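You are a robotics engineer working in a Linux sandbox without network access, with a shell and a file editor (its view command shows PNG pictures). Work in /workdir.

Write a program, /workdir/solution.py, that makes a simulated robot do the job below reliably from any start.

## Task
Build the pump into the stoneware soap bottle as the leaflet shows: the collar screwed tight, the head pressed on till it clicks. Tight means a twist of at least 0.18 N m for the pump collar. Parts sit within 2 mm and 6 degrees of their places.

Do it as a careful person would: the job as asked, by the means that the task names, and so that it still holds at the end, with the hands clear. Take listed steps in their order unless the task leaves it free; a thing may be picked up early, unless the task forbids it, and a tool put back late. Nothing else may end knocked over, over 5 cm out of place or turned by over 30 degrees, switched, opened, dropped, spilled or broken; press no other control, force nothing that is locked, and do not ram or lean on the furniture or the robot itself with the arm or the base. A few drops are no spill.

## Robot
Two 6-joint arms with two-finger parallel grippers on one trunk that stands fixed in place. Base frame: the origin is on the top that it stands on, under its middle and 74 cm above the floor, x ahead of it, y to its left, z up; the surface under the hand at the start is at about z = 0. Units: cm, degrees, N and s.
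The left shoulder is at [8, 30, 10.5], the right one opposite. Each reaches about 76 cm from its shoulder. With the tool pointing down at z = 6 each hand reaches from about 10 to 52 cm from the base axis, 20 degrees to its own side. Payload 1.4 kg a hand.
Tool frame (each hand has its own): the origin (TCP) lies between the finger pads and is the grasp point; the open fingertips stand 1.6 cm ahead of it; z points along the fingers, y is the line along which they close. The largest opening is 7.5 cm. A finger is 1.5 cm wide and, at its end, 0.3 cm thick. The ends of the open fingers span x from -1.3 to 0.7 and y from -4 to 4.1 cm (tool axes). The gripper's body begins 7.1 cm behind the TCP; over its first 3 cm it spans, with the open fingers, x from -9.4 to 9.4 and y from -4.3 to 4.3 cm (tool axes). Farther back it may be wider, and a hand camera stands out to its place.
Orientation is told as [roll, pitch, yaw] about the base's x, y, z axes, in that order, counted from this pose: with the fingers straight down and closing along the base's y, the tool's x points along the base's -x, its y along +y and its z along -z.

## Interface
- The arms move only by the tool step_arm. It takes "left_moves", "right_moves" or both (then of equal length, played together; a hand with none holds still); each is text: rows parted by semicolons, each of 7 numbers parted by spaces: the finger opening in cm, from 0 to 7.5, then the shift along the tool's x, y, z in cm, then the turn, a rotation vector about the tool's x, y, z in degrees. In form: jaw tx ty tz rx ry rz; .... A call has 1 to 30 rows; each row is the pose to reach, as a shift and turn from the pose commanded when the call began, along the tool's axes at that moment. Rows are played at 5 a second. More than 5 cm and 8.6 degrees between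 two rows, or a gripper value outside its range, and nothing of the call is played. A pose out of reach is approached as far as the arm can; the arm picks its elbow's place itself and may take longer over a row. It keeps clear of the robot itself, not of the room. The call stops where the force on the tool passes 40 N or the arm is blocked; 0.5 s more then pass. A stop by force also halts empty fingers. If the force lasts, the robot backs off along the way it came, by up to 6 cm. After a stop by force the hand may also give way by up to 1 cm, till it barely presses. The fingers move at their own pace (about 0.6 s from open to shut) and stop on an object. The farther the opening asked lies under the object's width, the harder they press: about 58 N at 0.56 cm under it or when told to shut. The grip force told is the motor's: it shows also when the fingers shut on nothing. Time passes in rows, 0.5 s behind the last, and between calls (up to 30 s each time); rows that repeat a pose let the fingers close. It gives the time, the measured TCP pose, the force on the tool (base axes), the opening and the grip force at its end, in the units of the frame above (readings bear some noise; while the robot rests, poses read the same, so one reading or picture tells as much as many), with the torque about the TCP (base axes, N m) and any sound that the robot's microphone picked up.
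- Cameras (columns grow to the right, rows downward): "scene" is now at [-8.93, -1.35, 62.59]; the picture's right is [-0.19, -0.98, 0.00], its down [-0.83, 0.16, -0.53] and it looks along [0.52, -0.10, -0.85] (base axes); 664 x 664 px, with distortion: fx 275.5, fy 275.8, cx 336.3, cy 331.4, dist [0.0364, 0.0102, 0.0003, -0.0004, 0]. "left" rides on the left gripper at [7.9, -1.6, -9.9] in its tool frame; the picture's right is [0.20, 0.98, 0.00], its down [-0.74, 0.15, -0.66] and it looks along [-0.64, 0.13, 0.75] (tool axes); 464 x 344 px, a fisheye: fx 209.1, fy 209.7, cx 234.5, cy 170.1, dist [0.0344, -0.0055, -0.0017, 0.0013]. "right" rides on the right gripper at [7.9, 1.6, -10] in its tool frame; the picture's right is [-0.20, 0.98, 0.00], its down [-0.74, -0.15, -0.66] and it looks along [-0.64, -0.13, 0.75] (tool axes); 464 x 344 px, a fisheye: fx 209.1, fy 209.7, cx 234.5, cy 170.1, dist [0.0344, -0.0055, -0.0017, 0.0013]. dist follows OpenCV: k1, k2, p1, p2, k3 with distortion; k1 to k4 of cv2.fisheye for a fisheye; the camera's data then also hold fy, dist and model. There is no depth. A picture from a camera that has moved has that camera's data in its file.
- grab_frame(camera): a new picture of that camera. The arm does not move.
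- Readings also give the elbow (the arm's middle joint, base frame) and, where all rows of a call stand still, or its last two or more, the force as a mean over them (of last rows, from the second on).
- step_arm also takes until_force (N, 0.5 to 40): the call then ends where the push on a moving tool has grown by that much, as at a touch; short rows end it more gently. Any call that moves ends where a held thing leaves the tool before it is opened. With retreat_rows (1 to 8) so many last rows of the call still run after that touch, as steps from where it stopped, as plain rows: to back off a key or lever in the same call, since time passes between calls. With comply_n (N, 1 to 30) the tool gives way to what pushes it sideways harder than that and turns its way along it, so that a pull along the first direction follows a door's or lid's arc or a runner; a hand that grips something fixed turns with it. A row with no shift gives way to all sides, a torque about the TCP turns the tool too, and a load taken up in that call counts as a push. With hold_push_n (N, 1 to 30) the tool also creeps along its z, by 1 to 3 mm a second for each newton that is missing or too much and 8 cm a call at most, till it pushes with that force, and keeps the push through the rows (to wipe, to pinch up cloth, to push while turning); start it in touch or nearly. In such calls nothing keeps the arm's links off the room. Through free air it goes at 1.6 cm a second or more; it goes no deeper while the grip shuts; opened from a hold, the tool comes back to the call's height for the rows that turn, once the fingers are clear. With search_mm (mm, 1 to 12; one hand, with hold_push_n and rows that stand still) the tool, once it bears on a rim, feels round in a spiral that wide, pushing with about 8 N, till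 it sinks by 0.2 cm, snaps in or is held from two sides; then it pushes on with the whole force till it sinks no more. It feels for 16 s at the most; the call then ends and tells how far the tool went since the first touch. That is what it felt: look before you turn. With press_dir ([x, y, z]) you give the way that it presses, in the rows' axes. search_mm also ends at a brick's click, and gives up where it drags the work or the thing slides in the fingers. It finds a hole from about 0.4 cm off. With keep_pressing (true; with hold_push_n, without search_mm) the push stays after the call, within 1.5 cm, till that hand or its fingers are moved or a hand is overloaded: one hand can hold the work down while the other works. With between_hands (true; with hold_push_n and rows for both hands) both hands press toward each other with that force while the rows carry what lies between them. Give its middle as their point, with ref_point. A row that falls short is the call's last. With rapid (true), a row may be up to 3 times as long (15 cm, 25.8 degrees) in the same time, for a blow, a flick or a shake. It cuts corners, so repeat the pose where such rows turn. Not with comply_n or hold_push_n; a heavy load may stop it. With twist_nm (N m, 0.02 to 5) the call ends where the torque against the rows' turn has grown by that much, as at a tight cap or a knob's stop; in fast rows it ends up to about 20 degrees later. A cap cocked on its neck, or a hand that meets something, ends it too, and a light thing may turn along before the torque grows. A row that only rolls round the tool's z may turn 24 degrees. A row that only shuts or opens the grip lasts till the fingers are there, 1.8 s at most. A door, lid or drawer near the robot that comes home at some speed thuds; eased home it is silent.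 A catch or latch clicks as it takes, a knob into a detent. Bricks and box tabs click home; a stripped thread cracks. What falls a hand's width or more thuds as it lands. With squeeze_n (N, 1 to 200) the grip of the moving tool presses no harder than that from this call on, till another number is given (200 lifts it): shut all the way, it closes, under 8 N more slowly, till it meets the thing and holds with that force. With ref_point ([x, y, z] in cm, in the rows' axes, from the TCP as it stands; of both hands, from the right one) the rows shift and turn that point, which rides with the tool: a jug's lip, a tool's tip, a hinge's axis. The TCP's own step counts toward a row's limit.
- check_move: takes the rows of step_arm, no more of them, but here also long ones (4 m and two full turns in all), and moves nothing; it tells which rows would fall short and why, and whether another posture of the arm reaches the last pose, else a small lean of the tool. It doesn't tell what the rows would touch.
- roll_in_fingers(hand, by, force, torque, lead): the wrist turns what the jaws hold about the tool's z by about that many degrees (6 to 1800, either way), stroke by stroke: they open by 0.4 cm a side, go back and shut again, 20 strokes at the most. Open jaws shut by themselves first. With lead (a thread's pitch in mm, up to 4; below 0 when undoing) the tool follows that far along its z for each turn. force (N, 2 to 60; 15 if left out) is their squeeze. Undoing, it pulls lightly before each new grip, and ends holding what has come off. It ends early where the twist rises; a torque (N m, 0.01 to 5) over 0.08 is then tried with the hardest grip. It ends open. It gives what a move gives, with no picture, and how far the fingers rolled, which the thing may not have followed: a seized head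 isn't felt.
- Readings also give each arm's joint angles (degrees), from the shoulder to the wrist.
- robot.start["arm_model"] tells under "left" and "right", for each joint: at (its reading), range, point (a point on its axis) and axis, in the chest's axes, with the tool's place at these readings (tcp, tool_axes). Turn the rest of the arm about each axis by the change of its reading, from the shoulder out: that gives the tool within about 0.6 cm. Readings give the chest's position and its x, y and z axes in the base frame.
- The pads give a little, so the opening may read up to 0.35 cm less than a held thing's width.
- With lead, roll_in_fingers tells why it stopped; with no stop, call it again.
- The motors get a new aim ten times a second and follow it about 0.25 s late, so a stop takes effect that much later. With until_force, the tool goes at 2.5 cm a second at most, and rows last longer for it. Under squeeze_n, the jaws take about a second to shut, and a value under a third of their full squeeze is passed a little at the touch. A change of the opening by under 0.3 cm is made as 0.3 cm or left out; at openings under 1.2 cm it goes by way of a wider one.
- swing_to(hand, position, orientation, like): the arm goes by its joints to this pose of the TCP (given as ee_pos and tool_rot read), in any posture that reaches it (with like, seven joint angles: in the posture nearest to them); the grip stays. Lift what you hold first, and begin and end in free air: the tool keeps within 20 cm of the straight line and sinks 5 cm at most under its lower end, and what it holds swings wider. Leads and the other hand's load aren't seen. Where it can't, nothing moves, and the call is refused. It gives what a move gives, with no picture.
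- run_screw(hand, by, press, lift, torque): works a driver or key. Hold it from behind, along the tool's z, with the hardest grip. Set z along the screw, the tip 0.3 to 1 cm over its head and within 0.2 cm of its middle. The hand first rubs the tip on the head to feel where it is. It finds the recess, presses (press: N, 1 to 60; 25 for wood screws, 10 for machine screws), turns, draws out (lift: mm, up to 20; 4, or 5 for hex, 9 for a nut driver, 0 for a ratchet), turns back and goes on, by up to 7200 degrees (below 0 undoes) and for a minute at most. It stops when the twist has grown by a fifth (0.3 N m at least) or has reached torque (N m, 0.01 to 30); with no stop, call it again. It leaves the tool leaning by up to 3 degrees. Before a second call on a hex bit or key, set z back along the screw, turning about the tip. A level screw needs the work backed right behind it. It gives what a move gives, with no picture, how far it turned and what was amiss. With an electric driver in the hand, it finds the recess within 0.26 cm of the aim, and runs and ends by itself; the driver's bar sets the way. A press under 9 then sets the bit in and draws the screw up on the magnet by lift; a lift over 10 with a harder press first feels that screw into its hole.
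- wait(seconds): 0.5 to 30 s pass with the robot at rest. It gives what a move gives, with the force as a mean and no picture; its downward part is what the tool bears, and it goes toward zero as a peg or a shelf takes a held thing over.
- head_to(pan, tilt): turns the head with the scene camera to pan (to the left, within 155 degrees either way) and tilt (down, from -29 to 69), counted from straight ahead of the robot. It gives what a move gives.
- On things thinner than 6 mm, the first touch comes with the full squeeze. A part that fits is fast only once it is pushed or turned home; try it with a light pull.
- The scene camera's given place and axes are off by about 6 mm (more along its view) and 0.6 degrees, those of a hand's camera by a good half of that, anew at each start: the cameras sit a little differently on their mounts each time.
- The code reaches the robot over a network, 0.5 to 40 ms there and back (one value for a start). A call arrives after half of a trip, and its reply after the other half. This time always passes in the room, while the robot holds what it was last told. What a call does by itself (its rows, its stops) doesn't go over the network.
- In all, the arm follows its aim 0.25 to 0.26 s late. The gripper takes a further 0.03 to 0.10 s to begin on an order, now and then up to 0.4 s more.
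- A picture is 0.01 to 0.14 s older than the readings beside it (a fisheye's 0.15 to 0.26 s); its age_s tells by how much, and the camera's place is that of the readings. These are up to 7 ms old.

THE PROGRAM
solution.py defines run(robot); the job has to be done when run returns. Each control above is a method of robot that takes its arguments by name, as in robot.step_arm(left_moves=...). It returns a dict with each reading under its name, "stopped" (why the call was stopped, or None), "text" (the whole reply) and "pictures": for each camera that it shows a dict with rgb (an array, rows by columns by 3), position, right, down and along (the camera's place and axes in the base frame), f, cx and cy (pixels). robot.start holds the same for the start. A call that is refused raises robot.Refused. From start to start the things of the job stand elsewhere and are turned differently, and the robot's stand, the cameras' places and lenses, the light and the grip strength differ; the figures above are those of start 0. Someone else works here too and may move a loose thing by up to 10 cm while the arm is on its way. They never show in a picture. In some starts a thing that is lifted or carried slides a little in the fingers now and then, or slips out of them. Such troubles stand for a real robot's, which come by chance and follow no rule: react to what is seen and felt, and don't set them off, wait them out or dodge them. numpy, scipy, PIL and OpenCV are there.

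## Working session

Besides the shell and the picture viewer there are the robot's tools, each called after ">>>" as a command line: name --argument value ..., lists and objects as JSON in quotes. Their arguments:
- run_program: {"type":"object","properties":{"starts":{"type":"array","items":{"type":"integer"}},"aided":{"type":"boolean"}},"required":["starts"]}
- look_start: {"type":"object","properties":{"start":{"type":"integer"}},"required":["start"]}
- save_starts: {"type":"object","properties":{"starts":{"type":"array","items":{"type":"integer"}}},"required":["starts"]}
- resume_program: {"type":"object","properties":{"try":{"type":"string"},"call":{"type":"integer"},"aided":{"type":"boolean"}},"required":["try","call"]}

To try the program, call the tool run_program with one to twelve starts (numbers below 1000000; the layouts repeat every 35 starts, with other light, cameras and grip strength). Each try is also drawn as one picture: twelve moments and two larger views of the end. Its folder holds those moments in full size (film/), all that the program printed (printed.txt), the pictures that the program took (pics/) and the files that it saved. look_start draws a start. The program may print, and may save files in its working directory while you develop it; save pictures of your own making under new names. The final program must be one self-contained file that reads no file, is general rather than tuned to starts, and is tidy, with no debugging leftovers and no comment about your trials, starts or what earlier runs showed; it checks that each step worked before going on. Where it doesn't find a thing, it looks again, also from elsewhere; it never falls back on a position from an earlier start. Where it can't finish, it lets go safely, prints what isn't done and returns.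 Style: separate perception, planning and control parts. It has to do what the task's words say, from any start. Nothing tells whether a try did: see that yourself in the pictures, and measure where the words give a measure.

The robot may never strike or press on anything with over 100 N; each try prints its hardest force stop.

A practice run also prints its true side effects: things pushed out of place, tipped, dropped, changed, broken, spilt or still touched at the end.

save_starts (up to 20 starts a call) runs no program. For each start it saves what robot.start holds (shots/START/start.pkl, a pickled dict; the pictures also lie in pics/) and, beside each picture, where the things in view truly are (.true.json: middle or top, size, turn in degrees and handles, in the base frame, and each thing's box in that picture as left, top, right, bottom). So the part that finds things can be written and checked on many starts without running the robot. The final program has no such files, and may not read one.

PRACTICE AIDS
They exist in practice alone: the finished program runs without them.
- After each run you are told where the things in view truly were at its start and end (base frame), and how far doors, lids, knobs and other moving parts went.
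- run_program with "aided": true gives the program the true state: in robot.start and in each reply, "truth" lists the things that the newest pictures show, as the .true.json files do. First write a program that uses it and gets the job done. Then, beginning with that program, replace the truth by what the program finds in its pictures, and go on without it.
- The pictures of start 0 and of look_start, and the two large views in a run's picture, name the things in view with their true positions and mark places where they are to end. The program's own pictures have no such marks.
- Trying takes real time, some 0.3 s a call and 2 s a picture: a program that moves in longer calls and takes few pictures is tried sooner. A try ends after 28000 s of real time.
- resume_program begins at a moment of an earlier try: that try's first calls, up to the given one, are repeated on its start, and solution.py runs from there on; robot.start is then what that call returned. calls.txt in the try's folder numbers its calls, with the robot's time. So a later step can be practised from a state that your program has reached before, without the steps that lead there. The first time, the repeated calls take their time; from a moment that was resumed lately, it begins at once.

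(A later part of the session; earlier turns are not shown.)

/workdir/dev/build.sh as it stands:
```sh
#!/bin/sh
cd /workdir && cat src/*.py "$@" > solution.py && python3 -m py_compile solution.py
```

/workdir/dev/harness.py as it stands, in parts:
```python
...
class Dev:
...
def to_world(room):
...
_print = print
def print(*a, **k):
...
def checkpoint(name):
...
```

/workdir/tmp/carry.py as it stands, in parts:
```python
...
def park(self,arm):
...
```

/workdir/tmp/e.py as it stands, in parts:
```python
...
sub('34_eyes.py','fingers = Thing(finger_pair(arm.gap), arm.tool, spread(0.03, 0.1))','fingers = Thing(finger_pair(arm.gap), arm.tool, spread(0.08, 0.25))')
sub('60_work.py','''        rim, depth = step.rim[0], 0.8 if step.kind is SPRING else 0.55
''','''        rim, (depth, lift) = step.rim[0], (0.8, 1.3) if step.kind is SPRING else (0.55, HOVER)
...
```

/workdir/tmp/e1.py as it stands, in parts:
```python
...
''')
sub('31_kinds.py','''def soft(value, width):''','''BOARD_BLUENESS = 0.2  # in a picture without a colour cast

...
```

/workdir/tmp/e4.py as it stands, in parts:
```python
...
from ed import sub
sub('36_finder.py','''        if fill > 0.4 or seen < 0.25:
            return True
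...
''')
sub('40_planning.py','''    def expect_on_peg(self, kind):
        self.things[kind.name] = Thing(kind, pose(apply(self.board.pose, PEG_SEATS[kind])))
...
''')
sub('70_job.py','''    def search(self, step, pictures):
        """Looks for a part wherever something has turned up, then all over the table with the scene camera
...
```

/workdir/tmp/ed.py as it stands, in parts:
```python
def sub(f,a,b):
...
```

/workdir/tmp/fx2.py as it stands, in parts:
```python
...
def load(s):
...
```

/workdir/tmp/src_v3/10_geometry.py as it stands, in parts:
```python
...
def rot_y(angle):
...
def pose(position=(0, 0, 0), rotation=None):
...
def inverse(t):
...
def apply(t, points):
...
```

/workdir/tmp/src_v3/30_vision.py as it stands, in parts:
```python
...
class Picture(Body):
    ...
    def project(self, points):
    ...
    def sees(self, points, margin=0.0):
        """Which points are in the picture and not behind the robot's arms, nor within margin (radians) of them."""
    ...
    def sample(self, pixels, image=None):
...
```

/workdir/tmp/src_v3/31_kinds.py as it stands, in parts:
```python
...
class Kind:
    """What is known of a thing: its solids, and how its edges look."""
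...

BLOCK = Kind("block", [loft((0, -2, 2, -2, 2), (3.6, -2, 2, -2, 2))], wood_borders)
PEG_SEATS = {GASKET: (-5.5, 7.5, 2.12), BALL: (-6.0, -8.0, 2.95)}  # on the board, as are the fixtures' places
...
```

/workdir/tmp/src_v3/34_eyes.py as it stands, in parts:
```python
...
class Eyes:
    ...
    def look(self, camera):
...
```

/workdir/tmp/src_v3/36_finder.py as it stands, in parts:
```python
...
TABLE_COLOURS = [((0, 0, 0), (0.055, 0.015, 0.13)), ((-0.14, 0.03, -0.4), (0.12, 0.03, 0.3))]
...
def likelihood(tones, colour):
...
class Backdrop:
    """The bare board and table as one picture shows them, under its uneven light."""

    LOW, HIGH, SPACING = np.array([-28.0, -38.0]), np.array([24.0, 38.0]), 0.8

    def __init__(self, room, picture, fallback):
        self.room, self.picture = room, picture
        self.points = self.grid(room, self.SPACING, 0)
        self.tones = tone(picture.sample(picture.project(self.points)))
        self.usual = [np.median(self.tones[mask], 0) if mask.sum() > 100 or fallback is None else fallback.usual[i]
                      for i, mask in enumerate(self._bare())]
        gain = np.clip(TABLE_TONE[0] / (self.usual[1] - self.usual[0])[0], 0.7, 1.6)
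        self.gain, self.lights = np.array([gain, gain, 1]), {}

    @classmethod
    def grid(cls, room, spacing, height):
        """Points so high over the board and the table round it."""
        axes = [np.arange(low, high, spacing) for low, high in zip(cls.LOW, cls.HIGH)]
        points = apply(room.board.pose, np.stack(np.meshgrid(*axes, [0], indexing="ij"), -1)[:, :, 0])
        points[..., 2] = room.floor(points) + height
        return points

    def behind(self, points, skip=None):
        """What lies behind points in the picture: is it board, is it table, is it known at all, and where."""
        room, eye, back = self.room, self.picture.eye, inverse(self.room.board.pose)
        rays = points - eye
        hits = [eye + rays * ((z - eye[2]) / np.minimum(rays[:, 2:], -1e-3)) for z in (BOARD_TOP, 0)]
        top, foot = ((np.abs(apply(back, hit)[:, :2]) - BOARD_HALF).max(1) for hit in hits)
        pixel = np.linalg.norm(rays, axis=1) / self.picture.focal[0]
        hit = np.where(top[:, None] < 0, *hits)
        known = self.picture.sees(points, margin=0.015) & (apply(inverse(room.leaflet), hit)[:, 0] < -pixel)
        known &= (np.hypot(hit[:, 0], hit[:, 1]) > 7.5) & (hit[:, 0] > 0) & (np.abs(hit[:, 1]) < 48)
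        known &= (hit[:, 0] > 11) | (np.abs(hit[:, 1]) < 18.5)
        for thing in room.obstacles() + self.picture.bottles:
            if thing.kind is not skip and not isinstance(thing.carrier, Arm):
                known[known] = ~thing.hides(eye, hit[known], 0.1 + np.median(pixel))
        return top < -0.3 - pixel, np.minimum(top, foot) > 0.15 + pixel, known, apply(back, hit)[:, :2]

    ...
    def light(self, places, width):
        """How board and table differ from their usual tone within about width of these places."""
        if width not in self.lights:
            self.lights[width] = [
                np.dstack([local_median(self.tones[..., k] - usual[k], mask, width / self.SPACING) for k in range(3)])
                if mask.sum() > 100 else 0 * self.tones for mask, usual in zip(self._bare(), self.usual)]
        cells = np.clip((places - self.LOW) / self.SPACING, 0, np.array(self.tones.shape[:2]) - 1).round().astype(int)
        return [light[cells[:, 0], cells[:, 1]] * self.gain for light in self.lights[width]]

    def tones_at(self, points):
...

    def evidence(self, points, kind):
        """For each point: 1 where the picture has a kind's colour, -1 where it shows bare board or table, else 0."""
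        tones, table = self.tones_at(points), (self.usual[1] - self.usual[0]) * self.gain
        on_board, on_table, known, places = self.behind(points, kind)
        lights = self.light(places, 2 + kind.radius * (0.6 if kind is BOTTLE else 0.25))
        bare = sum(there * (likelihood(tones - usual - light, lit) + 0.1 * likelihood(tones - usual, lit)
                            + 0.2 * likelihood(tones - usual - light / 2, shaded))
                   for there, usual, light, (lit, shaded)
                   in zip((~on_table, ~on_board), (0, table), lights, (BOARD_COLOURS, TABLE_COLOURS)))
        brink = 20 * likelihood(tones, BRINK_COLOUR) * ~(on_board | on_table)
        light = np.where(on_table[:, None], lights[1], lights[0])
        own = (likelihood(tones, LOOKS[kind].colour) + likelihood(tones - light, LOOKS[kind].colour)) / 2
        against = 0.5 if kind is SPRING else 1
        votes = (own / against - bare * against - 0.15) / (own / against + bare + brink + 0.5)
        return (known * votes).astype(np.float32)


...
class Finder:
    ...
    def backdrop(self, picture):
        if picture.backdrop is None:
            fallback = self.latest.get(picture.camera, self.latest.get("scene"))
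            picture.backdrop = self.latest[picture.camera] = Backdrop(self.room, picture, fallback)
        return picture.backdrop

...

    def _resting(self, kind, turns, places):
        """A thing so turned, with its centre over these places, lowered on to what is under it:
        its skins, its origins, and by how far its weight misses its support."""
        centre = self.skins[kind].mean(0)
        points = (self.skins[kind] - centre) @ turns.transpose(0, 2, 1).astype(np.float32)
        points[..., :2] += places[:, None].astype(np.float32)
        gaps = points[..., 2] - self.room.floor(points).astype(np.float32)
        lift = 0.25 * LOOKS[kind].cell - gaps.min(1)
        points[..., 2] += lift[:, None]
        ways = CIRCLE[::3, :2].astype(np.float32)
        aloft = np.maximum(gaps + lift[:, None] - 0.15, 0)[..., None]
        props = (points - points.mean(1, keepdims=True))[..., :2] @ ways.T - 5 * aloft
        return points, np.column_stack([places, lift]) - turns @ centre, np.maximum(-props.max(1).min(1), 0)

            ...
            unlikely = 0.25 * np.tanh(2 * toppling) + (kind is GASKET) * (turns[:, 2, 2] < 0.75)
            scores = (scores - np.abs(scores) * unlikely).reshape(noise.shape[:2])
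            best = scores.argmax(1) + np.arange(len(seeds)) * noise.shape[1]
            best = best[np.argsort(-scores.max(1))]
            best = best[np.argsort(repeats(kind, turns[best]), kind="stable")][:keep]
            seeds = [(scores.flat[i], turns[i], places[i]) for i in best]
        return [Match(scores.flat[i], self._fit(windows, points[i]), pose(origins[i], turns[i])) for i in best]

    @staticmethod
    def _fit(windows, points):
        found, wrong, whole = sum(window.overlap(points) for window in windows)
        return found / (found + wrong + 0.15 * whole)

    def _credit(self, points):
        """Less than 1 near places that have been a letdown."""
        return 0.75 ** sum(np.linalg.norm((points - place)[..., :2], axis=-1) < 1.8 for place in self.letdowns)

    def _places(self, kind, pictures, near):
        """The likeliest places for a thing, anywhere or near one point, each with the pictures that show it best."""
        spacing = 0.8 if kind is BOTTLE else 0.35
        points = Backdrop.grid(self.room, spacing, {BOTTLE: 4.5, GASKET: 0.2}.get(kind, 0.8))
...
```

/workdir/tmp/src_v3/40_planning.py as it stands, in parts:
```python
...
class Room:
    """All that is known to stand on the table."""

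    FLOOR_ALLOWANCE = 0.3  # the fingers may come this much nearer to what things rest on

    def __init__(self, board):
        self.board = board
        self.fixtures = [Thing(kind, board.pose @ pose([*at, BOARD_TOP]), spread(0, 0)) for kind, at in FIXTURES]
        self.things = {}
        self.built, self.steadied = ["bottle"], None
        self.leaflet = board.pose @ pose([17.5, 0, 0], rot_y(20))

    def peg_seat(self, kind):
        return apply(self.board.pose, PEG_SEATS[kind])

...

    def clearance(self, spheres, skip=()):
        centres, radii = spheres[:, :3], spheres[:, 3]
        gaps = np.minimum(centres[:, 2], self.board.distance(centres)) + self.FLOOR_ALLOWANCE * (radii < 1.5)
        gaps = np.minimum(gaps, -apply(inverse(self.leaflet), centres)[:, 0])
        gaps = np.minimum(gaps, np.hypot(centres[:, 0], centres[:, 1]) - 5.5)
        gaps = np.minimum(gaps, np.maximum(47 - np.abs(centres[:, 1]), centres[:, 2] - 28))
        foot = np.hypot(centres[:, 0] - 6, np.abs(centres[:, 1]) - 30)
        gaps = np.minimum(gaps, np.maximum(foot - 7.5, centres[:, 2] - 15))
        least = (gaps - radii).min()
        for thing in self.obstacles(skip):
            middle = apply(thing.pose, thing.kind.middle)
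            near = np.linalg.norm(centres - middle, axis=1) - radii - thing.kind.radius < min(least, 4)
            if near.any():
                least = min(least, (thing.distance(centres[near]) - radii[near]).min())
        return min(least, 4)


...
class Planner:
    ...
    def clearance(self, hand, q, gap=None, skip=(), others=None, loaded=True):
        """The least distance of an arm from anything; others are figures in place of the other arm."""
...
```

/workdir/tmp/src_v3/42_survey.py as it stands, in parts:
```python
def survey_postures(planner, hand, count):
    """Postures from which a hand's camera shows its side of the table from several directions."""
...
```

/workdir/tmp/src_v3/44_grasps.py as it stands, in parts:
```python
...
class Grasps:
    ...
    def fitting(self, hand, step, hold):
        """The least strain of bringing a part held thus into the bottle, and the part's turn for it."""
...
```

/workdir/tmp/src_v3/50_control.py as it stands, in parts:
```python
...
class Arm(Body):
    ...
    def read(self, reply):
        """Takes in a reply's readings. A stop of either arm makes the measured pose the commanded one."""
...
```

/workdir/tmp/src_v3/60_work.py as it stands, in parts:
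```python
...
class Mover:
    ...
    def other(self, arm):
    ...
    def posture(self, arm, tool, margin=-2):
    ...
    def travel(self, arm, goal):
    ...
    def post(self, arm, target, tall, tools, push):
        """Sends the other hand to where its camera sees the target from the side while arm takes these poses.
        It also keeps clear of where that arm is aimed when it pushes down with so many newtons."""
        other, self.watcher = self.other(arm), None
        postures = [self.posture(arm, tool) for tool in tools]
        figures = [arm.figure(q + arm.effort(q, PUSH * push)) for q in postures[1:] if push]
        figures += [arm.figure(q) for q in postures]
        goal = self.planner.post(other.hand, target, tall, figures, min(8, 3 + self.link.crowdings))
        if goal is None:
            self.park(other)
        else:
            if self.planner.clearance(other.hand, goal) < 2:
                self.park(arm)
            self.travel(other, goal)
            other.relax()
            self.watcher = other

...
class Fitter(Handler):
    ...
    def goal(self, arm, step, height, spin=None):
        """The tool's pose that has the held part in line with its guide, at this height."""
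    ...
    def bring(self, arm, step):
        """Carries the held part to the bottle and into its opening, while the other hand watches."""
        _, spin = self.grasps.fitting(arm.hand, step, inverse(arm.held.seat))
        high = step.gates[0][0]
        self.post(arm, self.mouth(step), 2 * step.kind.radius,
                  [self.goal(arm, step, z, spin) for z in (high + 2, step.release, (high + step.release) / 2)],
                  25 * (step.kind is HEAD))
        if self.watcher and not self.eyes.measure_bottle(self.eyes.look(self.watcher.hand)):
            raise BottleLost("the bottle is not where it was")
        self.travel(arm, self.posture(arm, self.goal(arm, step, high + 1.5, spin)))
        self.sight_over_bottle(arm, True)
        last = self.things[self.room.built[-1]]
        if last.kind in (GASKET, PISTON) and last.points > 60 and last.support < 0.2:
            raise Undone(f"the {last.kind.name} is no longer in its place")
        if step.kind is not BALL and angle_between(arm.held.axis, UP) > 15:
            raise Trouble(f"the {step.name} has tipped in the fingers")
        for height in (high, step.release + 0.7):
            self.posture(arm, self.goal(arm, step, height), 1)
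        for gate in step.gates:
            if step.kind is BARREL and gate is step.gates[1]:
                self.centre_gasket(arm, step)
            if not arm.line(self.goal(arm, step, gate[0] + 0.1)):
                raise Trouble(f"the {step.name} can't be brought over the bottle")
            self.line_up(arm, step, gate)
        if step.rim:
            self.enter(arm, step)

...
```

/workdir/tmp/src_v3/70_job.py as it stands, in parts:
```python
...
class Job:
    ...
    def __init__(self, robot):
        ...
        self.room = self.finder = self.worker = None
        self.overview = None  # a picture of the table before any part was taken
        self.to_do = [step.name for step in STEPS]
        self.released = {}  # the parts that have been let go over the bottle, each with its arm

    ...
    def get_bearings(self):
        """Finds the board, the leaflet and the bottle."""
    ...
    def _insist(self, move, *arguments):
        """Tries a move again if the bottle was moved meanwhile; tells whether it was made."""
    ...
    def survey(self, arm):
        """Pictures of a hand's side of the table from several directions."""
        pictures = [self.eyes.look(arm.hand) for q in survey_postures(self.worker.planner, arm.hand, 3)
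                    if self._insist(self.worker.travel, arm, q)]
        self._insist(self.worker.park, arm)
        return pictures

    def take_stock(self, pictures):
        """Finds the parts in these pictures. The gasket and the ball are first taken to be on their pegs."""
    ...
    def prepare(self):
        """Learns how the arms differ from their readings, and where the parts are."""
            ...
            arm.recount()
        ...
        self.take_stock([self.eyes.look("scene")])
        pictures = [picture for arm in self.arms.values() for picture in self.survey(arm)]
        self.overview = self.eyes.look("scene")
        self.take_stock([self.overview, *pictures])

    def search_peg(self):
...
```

```bash
cd /workdir && python3 - <<'EOF'
import sys; sys.path.insert(0,'tmp')
from ed import sub
sub('60_work.py','''        """Carries the held part to the bottle and into its opening, while the other hand watches."""
        _, spin = self.grasps.fitting(arm.hand, step, inverse(arm.held.seat))
        high = step.gates[0][0]
        self.post(''','''        """Carries the held part straight to the bottle, then into its opening while the other hand watches."""
        _, spin = self.grasps.fitting(arm.hand, step, inverse(arm.held.seat))
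        high = step.gates[0][0]
        self.park(self.other(arm))
        self.travel(arm, self.posture(arm, self.goal(arm, step, high + 1.5, spin)))
        self.post(''')
sub('60_work.py','''            if self.planner.clearance(other.hand, goal) < 2:
                self.park(arm)''','''            if self.planner.clearance(other.hand, goal) < (1 if arm.held else 2):
                self.park(arm)''')
EOF
time python3 tmp/carry.py 055,057,043,042 "" v > tmp/carry.out; tail -6 tmp/carry.out; grep -E "^0" tmp/carry.out | tr -d '[]' | sort -k4 -n -r | head -14
```

```text
137 cols: length direct sweep over-end meanz offboard parked nowatcher cpu
50 [26.4 19.4 96.4  0.  15.9  0.   0.   0.   1. ]
75 [ 31.2  23.9 123.2   3.1  17.9   0.    0.    0.    1.1]
90 [ 39.3  28.4 146.6   5.7  19.8   2.2   0.    0.    1.3]
100 [ 86.2  37.3 293.1   9.   22.8   5.1   1.    0.    6.1]
mean [ 27.93  20.57 101.81   1.67  16.28   0.53   0.01   0.     1.13]
055_start474 ball left  86.2  14.2 293.1   4.5  19.1   0.    1.    0.    6.1
042_start243 barrel left  51.3  27.6 153.5   7.7  20.4   1.6   0.    0.    0.8
042_start241 barrel right  49.   34.8 213.3   3.1  22.4   2.6   0.    0.    1.4
055_start400 barrel right  45.3  23.5 122.9   8.1  20.1   0.3   0.    0.    0.9
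055_start1003 collar right  45.   31.9 151.9   0.   13.8   3.3   0.    0.    1.3
042_start260 spring left  44.7  24.3 161.9   0.   12.    3.6   0.    0.    0.7
042_start226 barrel left  42.7  23.9 117.3   2.7  19.6   0.    0.    0.    0.5
043_start228 head right  41.   29.1 126.8   0.   15.5   5.1   0.    0.    1.1
042_start260 collar right  41.   24.2 128.    0.   13.3   5.    0.    0.    0.9
042_start241 piston right  41.   13.3 116.4   6.8  18.8   0.    0.    0.    1.2
055_start2001 barrel right  40.8  32.9 154.5   0.   18.4   1.7   0.    0.    1. 
042_start212 barrel left  40.7  28.8 153.7   4.7  20.    5.1   0.    0.    0.4
057_start3006 barrel right  40.4  37.3 168.2   0.   17.    2.6   0.    0.    1. 
042_start260 piston left 39.4 18.4 89.4  0.  14.7  0.   0.   0.   1.1
real	2m38.419s
user	2m37.720s
sys	0m0.594s
```

```bash
cd /workdir && python3 - <<'EOF'
import sys; sys.path.insert(0,'tmp')
from ed import sub
sub('70_job.py','''        self.overview = None  # a picture of the table before any part was taken
''','''        self.overviews = []  # scene pictures from before any part was taken, the first with both arms parked
''')
sub('70_job.py','''        """Pictures of a hand's side of the table from several directions."""
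        pictures = [self.eyes.look(arm.hand) for q in survey_postures(self.worker.planner, arm.hand, 3)
                    if self._insist(self.worker.travel, arm, q)]
        self._insist(self.worker.park, arm)
        return pictures
''','''        """Pictures of a hand's side of the table from several directions: its own, and the scene camera's,
        which show what the arm hides when it is parked."""
        pictures, scenes = [], []
        for q in survey_postures(self.worker.planner, arm.hand, 3):
            if self._insist(self.worker.travel, arm, q):
                pictures.append(self.eyes.look(arm.hand))
                scenes.append(self.eyes.look("scene"))
        self._insist(self.worker.park, arm)
        return pictures, scenes
''')
sub('70_job.py','''        pictures = [picture for arm in self.arms.values() for picture in self.survey(arm)]
        self.overview = self.eyes.look("scene")
        self.take_stock([self.overview, *pictures])
''','''        (left, left_scenes), (right, right_scenes) = (self.survey(arm) for arm in self.arms.values())
        self.overviews = [self.eyes.look("scene"), *left_scenes, *right_scenes]
        self.take_stock([self.overviews[0], *left, *right])
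''')
EOF
cat > tmp/p3.py <<'EOF'

def run(robot):
    try:
        for t in robot.start.get('truth', []): Dev.truth[t['name']] = dict(t, call=0)
        Dev.job = job = Job(robot); job.get_bearings(); job.prepare(); Dev.worker = job.worker; checkpoint('prepared')
    except Exception:
        _print(traceback.format_exc()[-700:])
EOF
sh dev/build.sh dev/harness.py tmp/p3.py; grep -n "class Picture" -A52 src/30_vision.py; python3 - <<'EOF'
import json,glob
f=sorted(glob.glob('/workdir/shots/*/pics/*scene.true.json'))[0]; d=json.load(open(f))
for t in (d if isinstance(d,list) else d.get('things',d)):
    if 'leaflet' in t['name'] or 'carton' in t['name']: print({k:t[k] for k in t if k in('name','centre','size','yaw')})
EOF
```

```text
39:class Picture(Body):
40-    """A picture with its lens and the camera's pose."""
41-
42-    def __init__(self, data):
43-        self.rgb = np.ascontiguousarray(data["rgb"], np.float32)
44-        self.focal = np.array([data["f"], data["fy"]])
45-        self.centre = np.array([data["cx"], data["cy"]])
46-        self.dist = data["dist"]
47-        self.fisheye = data["model"] == "fisheye"
48-        u, _, vt = np.linalg.svd(np.column_stack([data["right"], data["down"], data["along"]]))
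49-        self.pose = pose(data["position"], u @ vt)
50-        self.cov = spread(0.8, 0.8)
51-        self.camera = self.reading = self.backdrop = None
52-        self.screens, self.bottles = [], []  # the arms and the bottle as they stood for it
53-
54-    @property
55-    def eye(self):
56-        return self.pose[:3, 3]
57-
58-    def _lens(self, p):
59-        k = self.dist
60-        if self.fisheye:
61-            r = np.hypot(p[..., 0], p[..., 1]) + 1e-9
62-            t = np.arctan2(r, p[..., 2])
63-            return p[..., :2] * (t * np.polyval([k[3], k[2], k[1], k[0], 1], t * t) / r)[..., None]
64-        x, y = np.moveaxis(p[..., :2] / np.maximum(p[..., 2:], 1e-3), -1, 0)
65-        r2 = x * x + y * y
66-        gain = np.polyval([k[4], k[1], k[0], 1], r2)
67-        return np.stack([x * gain + 2 * k[2] * x * y + k[3] * (r2 + 2 * x * x),
68-                         y * gain + 2 * k[3] * x * y + k[2] * (r2 + 2 * y * y)], -1)
69-
70-    def project(self, points):
71-        return self._lens((points - self.eye) @ self.pose[:3, :3]) * self.focal + self.centre
72-
73-    def covers(self, pixels, border=3):
74-        inside = ((pixels > border) & (pixels < np.array(self.rgb.shape[1::-1]) - 1 - border)).all(-1)
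75-        if self.fisheye:
76-            inside &= np.linalg.norm(pixels - self.centre, axis=-1) < 231 - border
77-        return inside
78-
79-    def sees(self, points, margin=0.0):
80-        """Which points are in the picture and not behind the robot's arms, nor within margin (radians) of them."""
81-        seen = self.covers(self.project(points))
82-        for screen in self.screens:
83-            seen[seen] = ~screen.hides(self.eye, points[seen], margin)
84-        return seen
85-
86-    def sample(self, pixels, image=None):
87-        image = self.rgb if image is None else image
88-        flat = np.clip(pixels, -9, 9999).reshape(-1, 2).astype(np.float32)
89-        rows = np.resize(flat, (len(flat) // 1024 + 1, 1024, 2)) if len(flat) else np.zeros((1, 1, 2), np.float32)
90-        values = cv2.remap(image, rows, None, cv2.INTER_LINEAR, borderMode=cv2.BORDER_REPLICATE)
91-        return values.reshape(-1, *image.shape[2:])[:len(flat)].reshape(pixels.shape[:-1] + image.shape[2:])
{'name': 'soap pump leaflet', 'centre': [65.0, -5.0, 13.3], 'size': [42.0, 19.3, 26.5], 'yaw': -95.0}
{'name': 'salts carton', 'centre': [54.5, 60.5, 1.0], 'size': [7.0, 4.0, 2.0], 'yaw': -175.0}
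```

>>> run_program --starts '[3024,3027,3013,3016,3019,3010,3017,3022]' --aided true

```text
start 3024: the program ran to its end; ended at 71 s after 45 calls; force stops 0; side effects: none; picture: runs/063_start3024/film.png
truly, at the start (base frame, cm): stoneware bottle middle [41.0, 12.0, 6.4], turned 63.0 degrees; neck gasket middle [28.2, 15.5, 2.3], turned -93.0 degrees; pump barrel middle [40.8, -4.2, 2.2], turned -149.0 degrees; valve ball middle [26.9, 0.0, 2.9], turned -93.0 degrees; pump spring middle [20.1, 0.3, 2.3], turned -94.0 degrees; pump piston middle [28.1, 7.2, 3.0], turned -170.0 degrees; pump collar middle [45.1, -6.7, 2.7], turned -72.0 degrees; pump head middle [20.7, -11.2, 2.3], turned -35.0 degrees; blue work board middle [33.3, 7.8, 2.4], turned -93.0 degrees; soap pump leaflet middle [64.7, 0.9, 13.3], turned -85.0 degrees; salts carton middle [54.5, 65.5, 1.0], turned -175.0 degrees
truly, at the end (base frame, cm): stoneware bottle middle [41.0, 12.0, 6.4], turned 63.0 degrees; neck gasket middle [28.2, 15.5, 2.3], turned -93.0 degrees; pump barrel middle [40.8, -4.2, 2.2], turned -149.0 degrees; valve ball middle [26.9, 0.0, 2.9], turned -93.0 degrees; pump spring middle [20.1, 0.3, 2.3], turned -94.0 degrees; pump piston middle [28.1, 7.2, 3.0], turned -170.0 degrees; pump collar middle [45.1, -6.7, 2.7], turned -72.0 degrees; pump head middle [20.7, -11.2, 2.3], turned -35.0 degrees; blue work board middle [33.3, 7.8, 2.4], turned -93.0 degrees

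start 3027: the program ran to its end; ended at 64 s after 44 calls; force stops 0; side effects: none; picture: runs/063_start3027/film.png
truly, at the start (base frame, cm): stoneware bottle middle [36.9, 3.8, 6.4], turned 9.0 degrees; neck gasket middle [28.9, 8.0, 2.3], turned -96.0 degrees; pump barrel middle [18.2, 4.3, 1.5], turned 138.0 degrees; pump spring middle [42.6, -1.5, 2.3], turned -124.0 degrees; pump piston middle [29.6, -4.8, 3.0], turned 25.0 degrees; pump collar middle [44.5, -10.8, 2.7], turned -150.0 degrees; pump head middle [21.7, -8.0, 2.3], turned -97.0 degrees; blue work board middle [33.5, 0.0, 2.4], turned -96.0 degrees; salts carton middle [54.5, 55.5, 1.0], turned -175.0 degrees; soap pump leaflet middle [62.3, -3.8, 13.3], turned -89.0 degrees; lavender soap middle [54.0, 63.5, 1.1], turned 175.0 degrees; nail brush middle [66.0, 55.5, 1.1], turned 170.0 degrees; gift box leaflet middle [35.1, 70.0, 13.3], turned 90.0 degrees; upper deck middle [18.5, 65.0, 1.0], turned -90.0 degrees; boat funnel middle [9.5, 58.5, 2.2], turned -90.0 degrees; balm tin middle [65.5, 63.5, 1.0], turned 90.0 degrees
truly, at the end (base frame, cm): stoneware bottle middle [36.9, 3.8, 6.4], turned 9.0 degrees; neck gasket middle [28.9, 8.0, 2.3], turned -96.0 degrees; pump barrel middle [18.2, 4.3, 1.5], turned 138.0 degrees; valve ball middle [26.7, -7.4, 2.9], turned -96.0 degrees; pump spring middle [42.6, -1.5, 2.3], turned -124.0 degrees; pump piston middle [29.6, -4.8, 3.0], turned 25.0 degrees; pump collar middle [44.5, -10.8, 2.7], turned -150.0 degrees; pump head middle [21.7, -8.0, 2.3], turned -97.0 degrees; boat funnel middle [9.5, 58.5, 2.2], turned -90.0 degrees; blue work board middle [33.5, 0.0, 2.4], turned -96.0 degrees; upper deck middle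 [18.5, 65.0, 1.0], turned -90.0 degrees; boat funnel middle [9.5, 64.0, 2.2], turned -90.0 degrees; salts carton middle [54.5, 55.5, 1.0], turned -175.0 degrees; gift box leaflet middle [35.1, 70.0, 13.3], turned 90.0 degrees

start 3013: the program ran to its end; ended at 69 s after 45 calls; force stops 0; side effects: none; picture: runs/063_start3013/film.png
truly, at the start (base frame, cm): stoneware bottle middle [30.5, -13.8, 6.4], turned -137.0 degrees; neck gasket middle [22.5, -1.1, 2.3], turned -91.0 degrees; pump barrel middle [19.5, 8.3, 2.3], turned 153.0 degrees; valve ball middle [21.8, -16.6, 2.9], turned -91.0 degrees; pump spring middle [40.2, 3.3, 2.3], turned 56.0 degrees; pump piston middle [27.3, 1.7, 3.0], turned -179.0 degrees; pump collar middle [12.1, -2.4, 2.0], turned 164.0 degrees; pump head middle [45.5, -9.7, 1.1], turned -9.0 degrees; salts carton middle [49.5, 50.5, 1.0], turned -175.0 degrees; blue work board middle [27.9, -8.7, 2.4], turned -91.0 degrees; soap pump leaflet middle [56.2, -3.2, 13.3], turned -88.0 degrees; nail brush middle [61.0, 50.5, 1.1], turned 170.0 degrees; lavender soap middle [49.0, 58.5, 1.1], turned 175.0 degrees; gift box leaflet middle [30.1, 65.0, 13.3], turned 90.0 degrees; balm tin middle [60.5, 58.5, 1.0], turned 90.0 degrees; upper deck middle [13.5, 60.0, 1.0], turned -90.0 degrees
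truly, at the end (base frame, cm): stoneware bottle middle [32.0, -5.5, 6.4], turned -161.0 degrees; neck gasket middle [22.5, -1.1, 2.3], turned -91.0 degrees; pump barrel middle [19.5, 8.3, 2.3], turned 153.0 degrees; valve ball middle [21.8, -16.6, 2.9], turned -91.0 degrees; pump spring middle [40.2, 3.3, 2.3], turned 56.0 degrees; pump piston middle [27.3, 1.7, 3.0], turned -179.0 degrees; pump collar middle [12.1, -2.4, 2.0], turned 164.0 degrees; pump head middle [45.5, -9.7, 1.1], turned -9.0 degrees; blue work board middle [27.9, -8.7, 2.4], turned -91.0 degrees; salts carton middle [49.5, 50.5, 1.0], turned -175.0 degrees; boat funnel middle [4.5, 53.5, 2.2], turned -90.0 degrees; gift box leaflet middle [30.1, 65.0, 13.3], turned 90.0 degrees; upper deck middle [13.5, 60.0, 1.0], turned -90.0 degrees; boat funnel middle [4.5, 59.0, 2.2], turned -90.0 degrees; lavender soap middle [49.0, 58.5, 1.1], turned 175.0 degrees; soap pump leaflet middle [56.2, -3.2, 13.3], turned -88.0 degrees
the bottle has been moved

start 3016: the program ran to its end; ended at 58 s after 43 calls; force stops 0; side effects: none; picture: runs/063_start3016/film.png
truly, at the start (base frame, cm): stoneware bottle middle [39.9, 3.7, 6.4], turned 167.0 degrees; neck gasket middle [25.2, 4.0, 2.3], turned -82.0 degrees; pump barrel middle [34.2, -19.6, 2.3], turned 23.0 degrees; valve ball middle [26.8, -11.4, 2.9], turned -82.0 degrees; pump spring middle [37.2, 15.0, 2.3], turned 34.0 degrees; pump piston middle [30.2, -9.6, 3.0], turned -31.0 degrees; pump collar middle [27.9, 15.1, 2.7], turned 129.0 degrees; pump head middle [25.6, -24.1, 2.3], turned 61.0 degrees; soap pump leaflet middle [59.9, -11.4, 13.3], turned -91.0 degrees; salts carton middle [54.5, 50.5, 1.0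], turned -175.0 degrees; blue work board middle [31.6, -2.7, 2.4], turned -82.0 degrees; lavender soap middle [54.0, 58.5, 1.1], turned 175.0 degrees; nail brush middle [66.0, 50.5, 1.1], turned 170.0 degrees; gift box leaflet middle [35.1, 65.0, 13.3], turned 90.0 degrees; upper deck middle [18.5, 60.0, 1.0], turned -90.0 degrees; boat funnel middle [9.5, 53.5, 2.2], turned -90.0 degrees
truly, at the end (base frame, cm): stoneware bottle middle [39.9, 3.7, 6.4], turned 167.0 degrees; neck gasket middle [25.2, 4.0, 2.3], turned -82.0 degrees; pump barrel middle [34.2, -19.6, 2.3], turned 23.0 degrees; valve ball middle [26.8, -11.4, 2.9], turned -82.0 degrees; pump spring middle [37.2, 15.0, 2.3], turned 34.0 degrees; pump piston middle [30.2, -9.6, 3.0], turned -31.0 degrees; pump collar middle [27.9, 15.1, 2.7], turned 129.0 degrees; pump head middle [25.6, -24.1, 2.3], turned 61.0 degrees; boat funnel middle [9.5, 53.5, 2.2], turned -90.0 degrees; blue work board middle [31.6, -2.7, 2.4], turned -82.0 degrees; upper deck middle [18.5, 60.0, 1.0], turned -90.0 degrees; gift box leaflet middle [35.1, 65.0, 13.3], turned 90.0 degrees; salts carton middle [54.5, 50.5, 1.0], turned -175.0 degrees; soap pump leaflet middle [59.9, -11.4, 13.3], turned -91.0 degrees; lavender soap middle [54.0, 58.5, 1.1], turned 175.0 degrees

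start 3019: the program ran to its end; ended at 62 s after 44 calls; force stops 0; side effects: none; picture: runs/063_start3019/film.png
truly, at the start (base frame, cm): stoneware bottle middle [35.0, -5.8, 6.4], turned 69.0 degrees; neck gasket middle [22.3, 2.4, 2.3], turned -92.0 degrees; pump barrel middle [27.0, -23.7, 2.2], turned -176.0 degrees; valve ball middle [21.2, -13.1, 2.9], turned -92.0 degrees; pump spring middle [16.6, 4.1, 2.3], turned -49.0 degrees; pump piston middle [26.1, 1.5, 3.0], turned -109.0 degrees; pump collar middle [20.1, -7.2, 2.7], turned 82.0 degrees; pump head middle [34.9, -30.3, 1.1], turned 95.0 degrees; salts carton middle [49.5, 50.5, 1.0], turned -175.0 degrees; soap pump leaflet middle [57.5, -10.3, 13.3], turned -80.0 degrees; blue work board middle [27.5, -5.3, 2.4], turned -92.0 degrees; nail brush middle [61.0, 50.5, 1.1], turned 170.0 degrees; lavender soap middle [49.0, 58.5, 1.1], turned 175.0 degrees; gift box leaflet middle [30.1, 65.0, 13.3], turned 90.0 degrees; balm tin middle [60.5, 58.5, 1.0], turned 90.0 degrees; teal gift box inner wall middle [56.0, 67.9, 0.2], turned to -0.0 degrees (shut 90.0, open 0.0)
truly, at the end (base frame, cm): stoneware bottle middle [35.0, -5.8, 6.4], turned 69.0 degrees; neck gasket middle [22.3, 2.4, 2.3], turned -92.0 degrees; pump barrel middle [27.0, -23.7, 2.2], turned -176.0 degrees; valve ball middle [21.2, -13.1, 2.9], turned -92.0 degrees; pump spring middle [16.6, 4.1, 2.3], turned -49.0 degrees; pump piston middle [26.1, 1.5, 3.0], turned -109.0 degrees; pump collar middle [20.1, -7.2, 2.7], turned 82.0 degrees; pump head middle [34.9, -30.3, 1.1], turned 95.0 degrees; blue work board middle [27.5, -5.3, 2.4], turned -92.0 degrees; salts carton middle [49.5,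 50.5, 1.0], turned -175.0 degrees; gift box leaflet middle [30.1, 65.0, 13.3], turned 90.0 degrees; boat funnel middle [4.5, 53.5, 2.2], turned -90.0 degrees; soap pump leaflet middle [57.5, -10.3, 13.3], turned -80.0 degrees; upper deck middle [13.5, 60.0, 1.0], turned -90.0 degrees; lavender soap middle [49.0, 58.5, 1.1], turned 175.0 degrees; boat funnel middle [4.5, 59.0, 2.2], turned -90.0 degrees
truly, parts that move: teal gift box inner wall turns from 90 (shut) to 0 (open) degrees: -0 at the start, -0 to -0 on the way, -0 at the end

start 3010: the program ran to its end; ended at 55 s after 43 calls; force stops 0; side effects: none; picture: runs/063_start3010/film.png
truly, at the start (base frame, cm): stoneware bottle middle [41.1, 6.3, 6.4], turned -39.0 degrees; neck gasket middle [28.7, 9.8, 2.3], turned -96.0 degrees; pump barrel middle [43.9, 17.5, 2.2], turned 100.0 degrees; valve ball middle [26.6, -5.6, 2.9], turned -96.0 degrees; pump spring middle [45.7, 13.3, 2.3], turned 62.0 degrees; pump piston middle [26.1, -1.3, 3.0], turned -115.0 degrees; pump collar middle [36.7, -20.5, 2.1], turned -13.0 degrees; pump head middle [42.5, -10.1, 2.3], turned 113.0 degrees; blue work board middle [33.4, 1.8, 2.4], turned -96.0 degrees; soap pump leaflet middle [65.0, -5.0, 13.3], turned -95.0 degrees; salts carton middle [54.5, 60.5, 1.0], turned -175.0 degrees; nail brush middle [66.0, 60.5, 1.1], turned 170.0 degrees; lavender soap middle [54.0, 68.5, 1.1], turned 175.0 degrees
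truly, at the end (base frame, cm): stoneware bottle middle [41.1, 6.3, 6.4], turned -39.0 degrees; neck gasket middle [28.7, 9.8, 2.3], turned -96.0 degrees; pump barrel middle [43.9, 17.5, 2.2], turned 100.0 degrees; valve ball middle [26.6, -5.6, 2.9], turned -96.0 degrees; pump spring middle [45.7, 13.3, 2.3], turned 62.0 degrees; pump piston middle [26.1, -1.3, 3.0], turned -115.0 degrees; pump collar middle [36.7, -20.5, 2.1], turned -13.0 degrees; pump head middle [42.5, -10.1, 2.3], turned 113.0 degrees; blue work board middle [33.4, 1.8, 2.4], turned -96.0 degrees; boat funnel middle [9.5, 63.5, 2.2], turned -90.0 degrees; upper deck middle [18.5, 70.0, 1.0], turned -90.0 degrees; boat funnel middle [9.5, 69.0, 2.2], turned -90.0 degrees; salts carton middle [54.5, 60.5, 1.0], turned -175.0 degrees

start 3017: the program ran to its end; ended at 68 s after 44 calls; force stops 0; side effects: none; picture: runs/063_start3017/film.png
truly, at the start (base frame, cm): stoneware bottle middle [37.9, 10.7, 6.4], turned -3.0 degrees; neck gasket middle [27.5, 19.5, 2.3], turned -90.0 degrees; pump barrel middle [46.1, -6.8, 2.2], turned -96.0 degrees; pump spring middle [17.5, 12.5, 1.1], turned -93.0 degrees; pump piston middle [32.8, 16.9, 3.0], turned -162.0 degrees; pump collar middle [32.9, 24.4, 2.7], turned -127.0 degrees; pump head middle [21.3, 19.8, 2.3], turned -108.0 degrees; blue work board middle [33.0, 12.0, 2.4], turned -90.0 degrees; soap pump leaflet middle [59.3, 17.5, 13.3], turned -90.0 degrees
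truly, at the end (base frame, cm): stoneware bottle middle [37.9, 10.7, 6.4], turned -3.0 degrees; neck gasket middle [27.5, 19.5, 2.3], turned -90.0 degrees; pump barrel middle [46.1, -6.8, 2.2], turned -96.0 degrees; valve ball middle [27.0, 4.0, 2.9], turned -90.0 degrees; pump spring middle [17.5, 12.5, 1.1], turned -93.0 degrees; pump piston middle [32.8, 16.9, 3.0], turned -162.0 degrees; pump collar middle [32.9, 24.4, 2.7], turned -127.0 degrees; pump head middle [21.3, 19.8, 2.3], turned -108.0 degrees; blue work board middle [33.0, 12.0, 2.4], turned -90.0 degrees; soap pump leaflet middle [59.3, 17.5, 13.3], turned -90.0 degrees

start 3022: the program ran to its end; ended at 59 s after 43 calls; force stops 0; side effects: none; picture: runs/063_start3022/film.png
truly, at the start (base frame, cm): stoneware bottle middle [29.0, -8.0, 6.4], turned -90.0 degrees; neck gasket middle [22.5, -0.5, 2.3], turned -90.0 degrees; pump barrel middle [43.6, -6.3, 1.5], turned -149.0 degrees; valve ball middle [22.0, -16.0, 2.9], turned -90.0 degrees; pump spring middle [14.8, -2.7, 2.3], turned -52.0 degrees; pump piston middle [34.5, -15.5, 3.0], turned -90.0 degrees; pump collar middle [16.7, 5.0, 2.7], turned -92.0 degrees; pump head middle [25.5, 6.9, 2.3], turned 76.0 degrees; salts carton middle [49.5, 50.5, 1.0], turned -175.0 degrees; soap pump leaflet middle [57.6, -9.4, 13.3], turned -93.0 degrees; blue work board middle [28.0, -8.0, 2.4], turned -90.0 degrees; nail brush middle [61.0, 50.5, 1.1], turned 170.0 degrees; lavender soap middle [49.0, 58.5, 1.1], turned 175.0 degrees; gift box leaflet middle [30.1, 65.0, 13.3], turned 90.0 degrees; balm tin middle [60.5, 58.5, 1.0], turned 90.0 degrees; upper deck middle [13.5, 60.0, 1.0], turned -90.0 degrees
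truly, at the end (base frame, cm): stoneware bottle middle [29.0, -8.0, 6.4], turned -90.0 degrees; neck gasket middle [22.5, -0.5, 2.3], turned -90.0 degrees; pump barrel middle [43.6, -6.3, 1.5], turned -149.0 degrees; valve ball middle [22.0, -16.0, 2.9], turned -90.0 degrees; pump spring middle [14.8, -2.7, 2.3], turned -52.0 degrees; pump piston middle [34.5, -15.5, 3.0], turned -90.0 degrees; pump collar middle [16.7, 5.0, 2.7], turned -92.0 degrees; pump head middle [25.5, 6.9, 2.3], turned 76.0 degrees; blue work board middle [28.0, -8.0, 2.4], turned -90.0 degrees; salts carton middle [49.5, 50.5, 1.0], turned -175.0 degrees; gift box leaflet middle [30.1, 65.0, 13.3], turned 90.0 degrees; boat funnel middle [4.5, 53.5, 2.2], turned -90.0 degrees; upper deck middle [13.5, 60.0, 1.0], turned -90.0 degrees; soap pump leaflet middle [57.6, -9.4, 13.3], turned -93.0 degrees; lavender soap middle [49.0, 58.5, 1.1], turned 175.0 degrees; boat funnel middle [4.5, 59.0, 2.2], turned -90.0 degrees
```

```bash
cd /workdir && python3 - <<'EOF'
import sys; sys.path.insert(0,'tmp')
from ed import sub
sub('40_planning.py','''    FLOOR_ALLOWANCE = 0.3  # the fingers may come this much nearer to what things rest on
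''','''    FLOOR_ALLOWANCE = 0.3  # the fingers may come this much nearer to what things rest on
    NEAR = np.array([[-28.0, -38.0], [24.0, 38.0]])  # corners, in the board's frame, of where parts are looked for
    FAR = np.array([[-28.0, -62.0], [42.0, 62.0]])  # and of where they are looked for if they are not there
''')
sub('40_planning.py','''        self.leaflet = board.pose @ pose([17.5, 0, 0], rot_y(20))
''','''        self.leaflet, self.leaflet_half = board.pose @ pose([17.5, 0, 0], rot_y(20)), np.inf
        self.extent, self.sides = self.NEAR, np.array([-47.0, 47.0])  # other things may stand beyond these y
''')
sub('40_planning.py','''    def clearance(self, spheres, skip=()):
''','''    def inside_sides(self, points):
        """How far points are within the part of the table that is free of other things."""
        return np.minimum(points[:, 1] - self.sides[0], self.sides[1] - points[:, 1])

    def off_leaflet(self, points):
        """How far points are in front of the leaflet or beside it."""
        local = apply(inverse(self.leaflet), points)
        return np.maximum(-local[:, 0], np.abs(local[:, 1]) - self.leaflet_half)

    def clearance(self, spheres, skip=()):
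''')
sub('40_planning.py','''        gaps = np.minimum(gaps, -apply(inverse(self.leaflet), centres)[:, 0])
''','''        gaps = np.minimum(gaps, self.off_leaflet(centres))
''')
sub('40_planning.py','''np.maximum(47 - np.abs(centres[:, 1]), centres[:, 2] - 28))''','''np.maximum(self.inside_sides(centres), centres[:, 2] - 28))''')
sub('36_finder.py','''    LOW, HIGH, SPACING = np.array([-28.0, -38.0]), np.array([24.0, 38.0]), 0.8

    def __init__(self, room, picture, fallback):
        self.room, self.picture = room, picture
''','''    SPACING = 0.8

    def __init__(self, room, picture, fallback):
        self.room, self.picture, self.extent = room, picture, room.extent
''')
sub('36_finder.py','''    @classmethod
    def grid(cls, room, spacing, height):
        """Points so high over the board and the table round it."""
        axes = [np.arange(low, high, spacing) for low, high in zip(cls.LOW, cls.HIGH)]
''','''    @staticmethod
    def grid(room, spacing, height):
        """Points so high over the board and the table round it."""
        axes = [np.arange(low, high, spacing) for low, high in room.extent.T]
''')
sub('36_finder.py','''        known = self.picture.sees(points, margin=0.015) & (apply(inverse(room.leaflet), hit)[:, 0] < -pixel)
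        known &= (np.hypot(hit[:, 0], hit[:, 1]) > 7.5) & (hit[:, 0] > 0) & (np.abs(hit[:, 1]) < 48)
''','''        known = self.picture.sees(points, margin=0.015) & (room.inside_sides(hit) > -1)
        for share in (0, 0.1, 0.2):
            known &= room.off_leaflet(hit + share * (eye - hit)) > pixel
        known &= (np.hypot(hit[:, 0], hit[:, 1]) > 7.5) & (hit[:, 0] > 0)
''')
sub('36_finder.py','''        cells = np.clip((places - self.LOW) / self.SPACING, 0, np.array(self.tones.shape[:2]) - 1).round().astype(int)
''','''        cells = np.clip(np.round((places - self.extent[0]) / self.SPACING).astype(int),
                        0, np.array(self.tones.shape[:2]) - 1)
''')
sub('36_finder.py','''    def evidence(self, points, kind):
''','''    def is_table(self, points):
        """For each point: 1 where the picture shows the table's colour, -1 where another, 0 where it is hidden."""
        tones = self.tones_at(points) - (self.usual[1] - self.usual[0]) * self.gain
        bare = sum(likelihood(tones, colour) for colour in TABLE_COLOURS) > 20
        return (2 * bare - 1) * self.picture.sees(points, margin=0.03)

    def evidence(self, points, kind):
''')
sub('36_finder.py','''        if picture.backdrop is None:
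''','''        if picture.backdrop is None or picture.backdrop.extent is not self.room.extent:
''')
sub('36_finder.py','''    def _resting(self, kind, turns, places):
''','''    def widen(self, pictures):
        """Takes in all of the table that these pictures show bare: beside the leaflet and out to both sides."""
        room = self.room

        def cluttered(points):
            votes = np.array([self.backdrop(picture).is_table(points) for picture in pictures])
            return 1.0 * (votes.sum(0) < 0) - (votes.sum(0) > 0)

        along, out = np.arange(-45, 45, 0.5), np.arange(44, 72, 0.5)
        paper = cluttered(apply(room.leaflet, np.stack(np.meshgrid([0], along, [1.0, 1.5, 2.0]), -1)[:, 0])).sum(1)
        middle = along[np.convolve(paper, np.ones(int(2 * LEAFLET_HALF / 0.5)), "same").argmax()]
        for k, side in enumerate((-1, 1)):
            points = np.stack(np.meshgrid(np.arange(0, 66, 0.5), side * out, [0]), -1)[:, :, 0]
            taken = cv2.blur(1.0 * (cluttered(points) > 0), (3, 3)).max(1) > 0.8
            room.sides[k] = side * max(47, min(out[taken], default=out[-1]) - 2)
        room.leaflet, room.leaflet_half = room.leaflet @ pose([0, middle, 0]), LEAFLET_HALF + 1.5
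        room.extent = room.FAR

    def _resting(self, kind, turns, places):
''')
sub('31_kinds.py','''BLOCK = Kind(''','''LEAFLET_HALF = 21.0  # of its width
BLOCK = Kind(''')
EOF
cat >> tmp/st.py <<'EOF'
_load=load
def load(run,call):
    job=_load(run,call); r=job.room
    if not hasattr(r,'extent'): r.extent,r.sides,r.leaflet_half=Room.NEAR,np.array([-47.,47.]),np.inf
    return job
EOF
cat > tmp/w1.py <<'EOF'
exec(open('/workdir/tmp/st.py').read())
import time
ims=[]
for f in sorted(glob.glob('/workdir/runs/063_*/state_*.pkl')):
    run=f.split('/')[-2]; job=load(run,int(f.split('_')[-1][:-4])); room=job.room; t=time.process_time()
    job.finder.widen(job.overviews); dt=time.process_time()-t
    L=Dev.truth['soap pump leaflet']; c=apply(inverse(room.leaflet),apply(to_world(room),L['centre']))
    _print(run,'sides',room.sides,'carton edge',Dev.truth.get('salts carton',{}).get('centre',[0,0])[1]-2.3,'leaflet off %.1f'%c[1],'%.1fs'%dt,len(job.overviews))
    pts=np.stack(np.meshgrid(np.arange(85,-5,-0.5),np.arange(80,-80,-0.5),[0],indexing='ij'),-1)[:,:,0]
    v=np.array([job.finder.backdrop(p).is_table(pts) for p in job.overviews]); im=np.zeros(pts.shape[:2]+(3,)); n=np.zeros(pts.shape[:2]+(1,))
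    for p,vv in zip(job.overviews,v): im+=p.sample(p.project(pts))*(vv!=0)[...,None]; n+=(vv!=0)[...,None]
    im=(im/np.maximum(n,1)).astype(np.uint8)[...,::-1].copy(); im[v.sum(0)<0]=im[v.sum(0)<0]*[0.6,0.6,0.6]+[0,0,100]
    for s in room.sides: im[:,int((80-s)*2)]=(0,255,0)
    ims.append(cv2.resize(im,None,fx=1.5,fy=1.5))
ims+=[0*ims[0]]*(-len(ims)%3)
cv2.imwrite('/workdir/tmp/v.png',np.vstack([np.hstack(ims[i:i+3]) for i in range(0,len(ims),3)]))
EOF
python3 tmp/w1.py
```

```text
063_start3010 sides [-58.5  52. ] carton edge 58.2 leaflet off -0.1 0.3s 7
063_start3013 sides [-56.  47.] carton edge 48.2 leaflet off 0.0 0.3s 7
063_start3016 sides [-65.5  47. ] carton edge 48.2 leaflet off -0.2 0.3s 7
063_start3017 sides [-47.   69.5] carton edge -2.3 leaflet off -0.0 0.3s 7
063_start3019 sides [-67.5  47. ] carton edge 48.2 leaflet off -0.6 0.3s 7
063_start3022 sides [-66.5  47. ] carton edge 48.2 leaflet off -0.4 0.3s 7
063_start3024 sides [-48.5  58. ] carton edge 63.2 leaflet off 0.4 0.3s 7
063_start3027 sides [-62.   47.5] carton edge 53.2 leaflet off -0.1 0.3s 7
```

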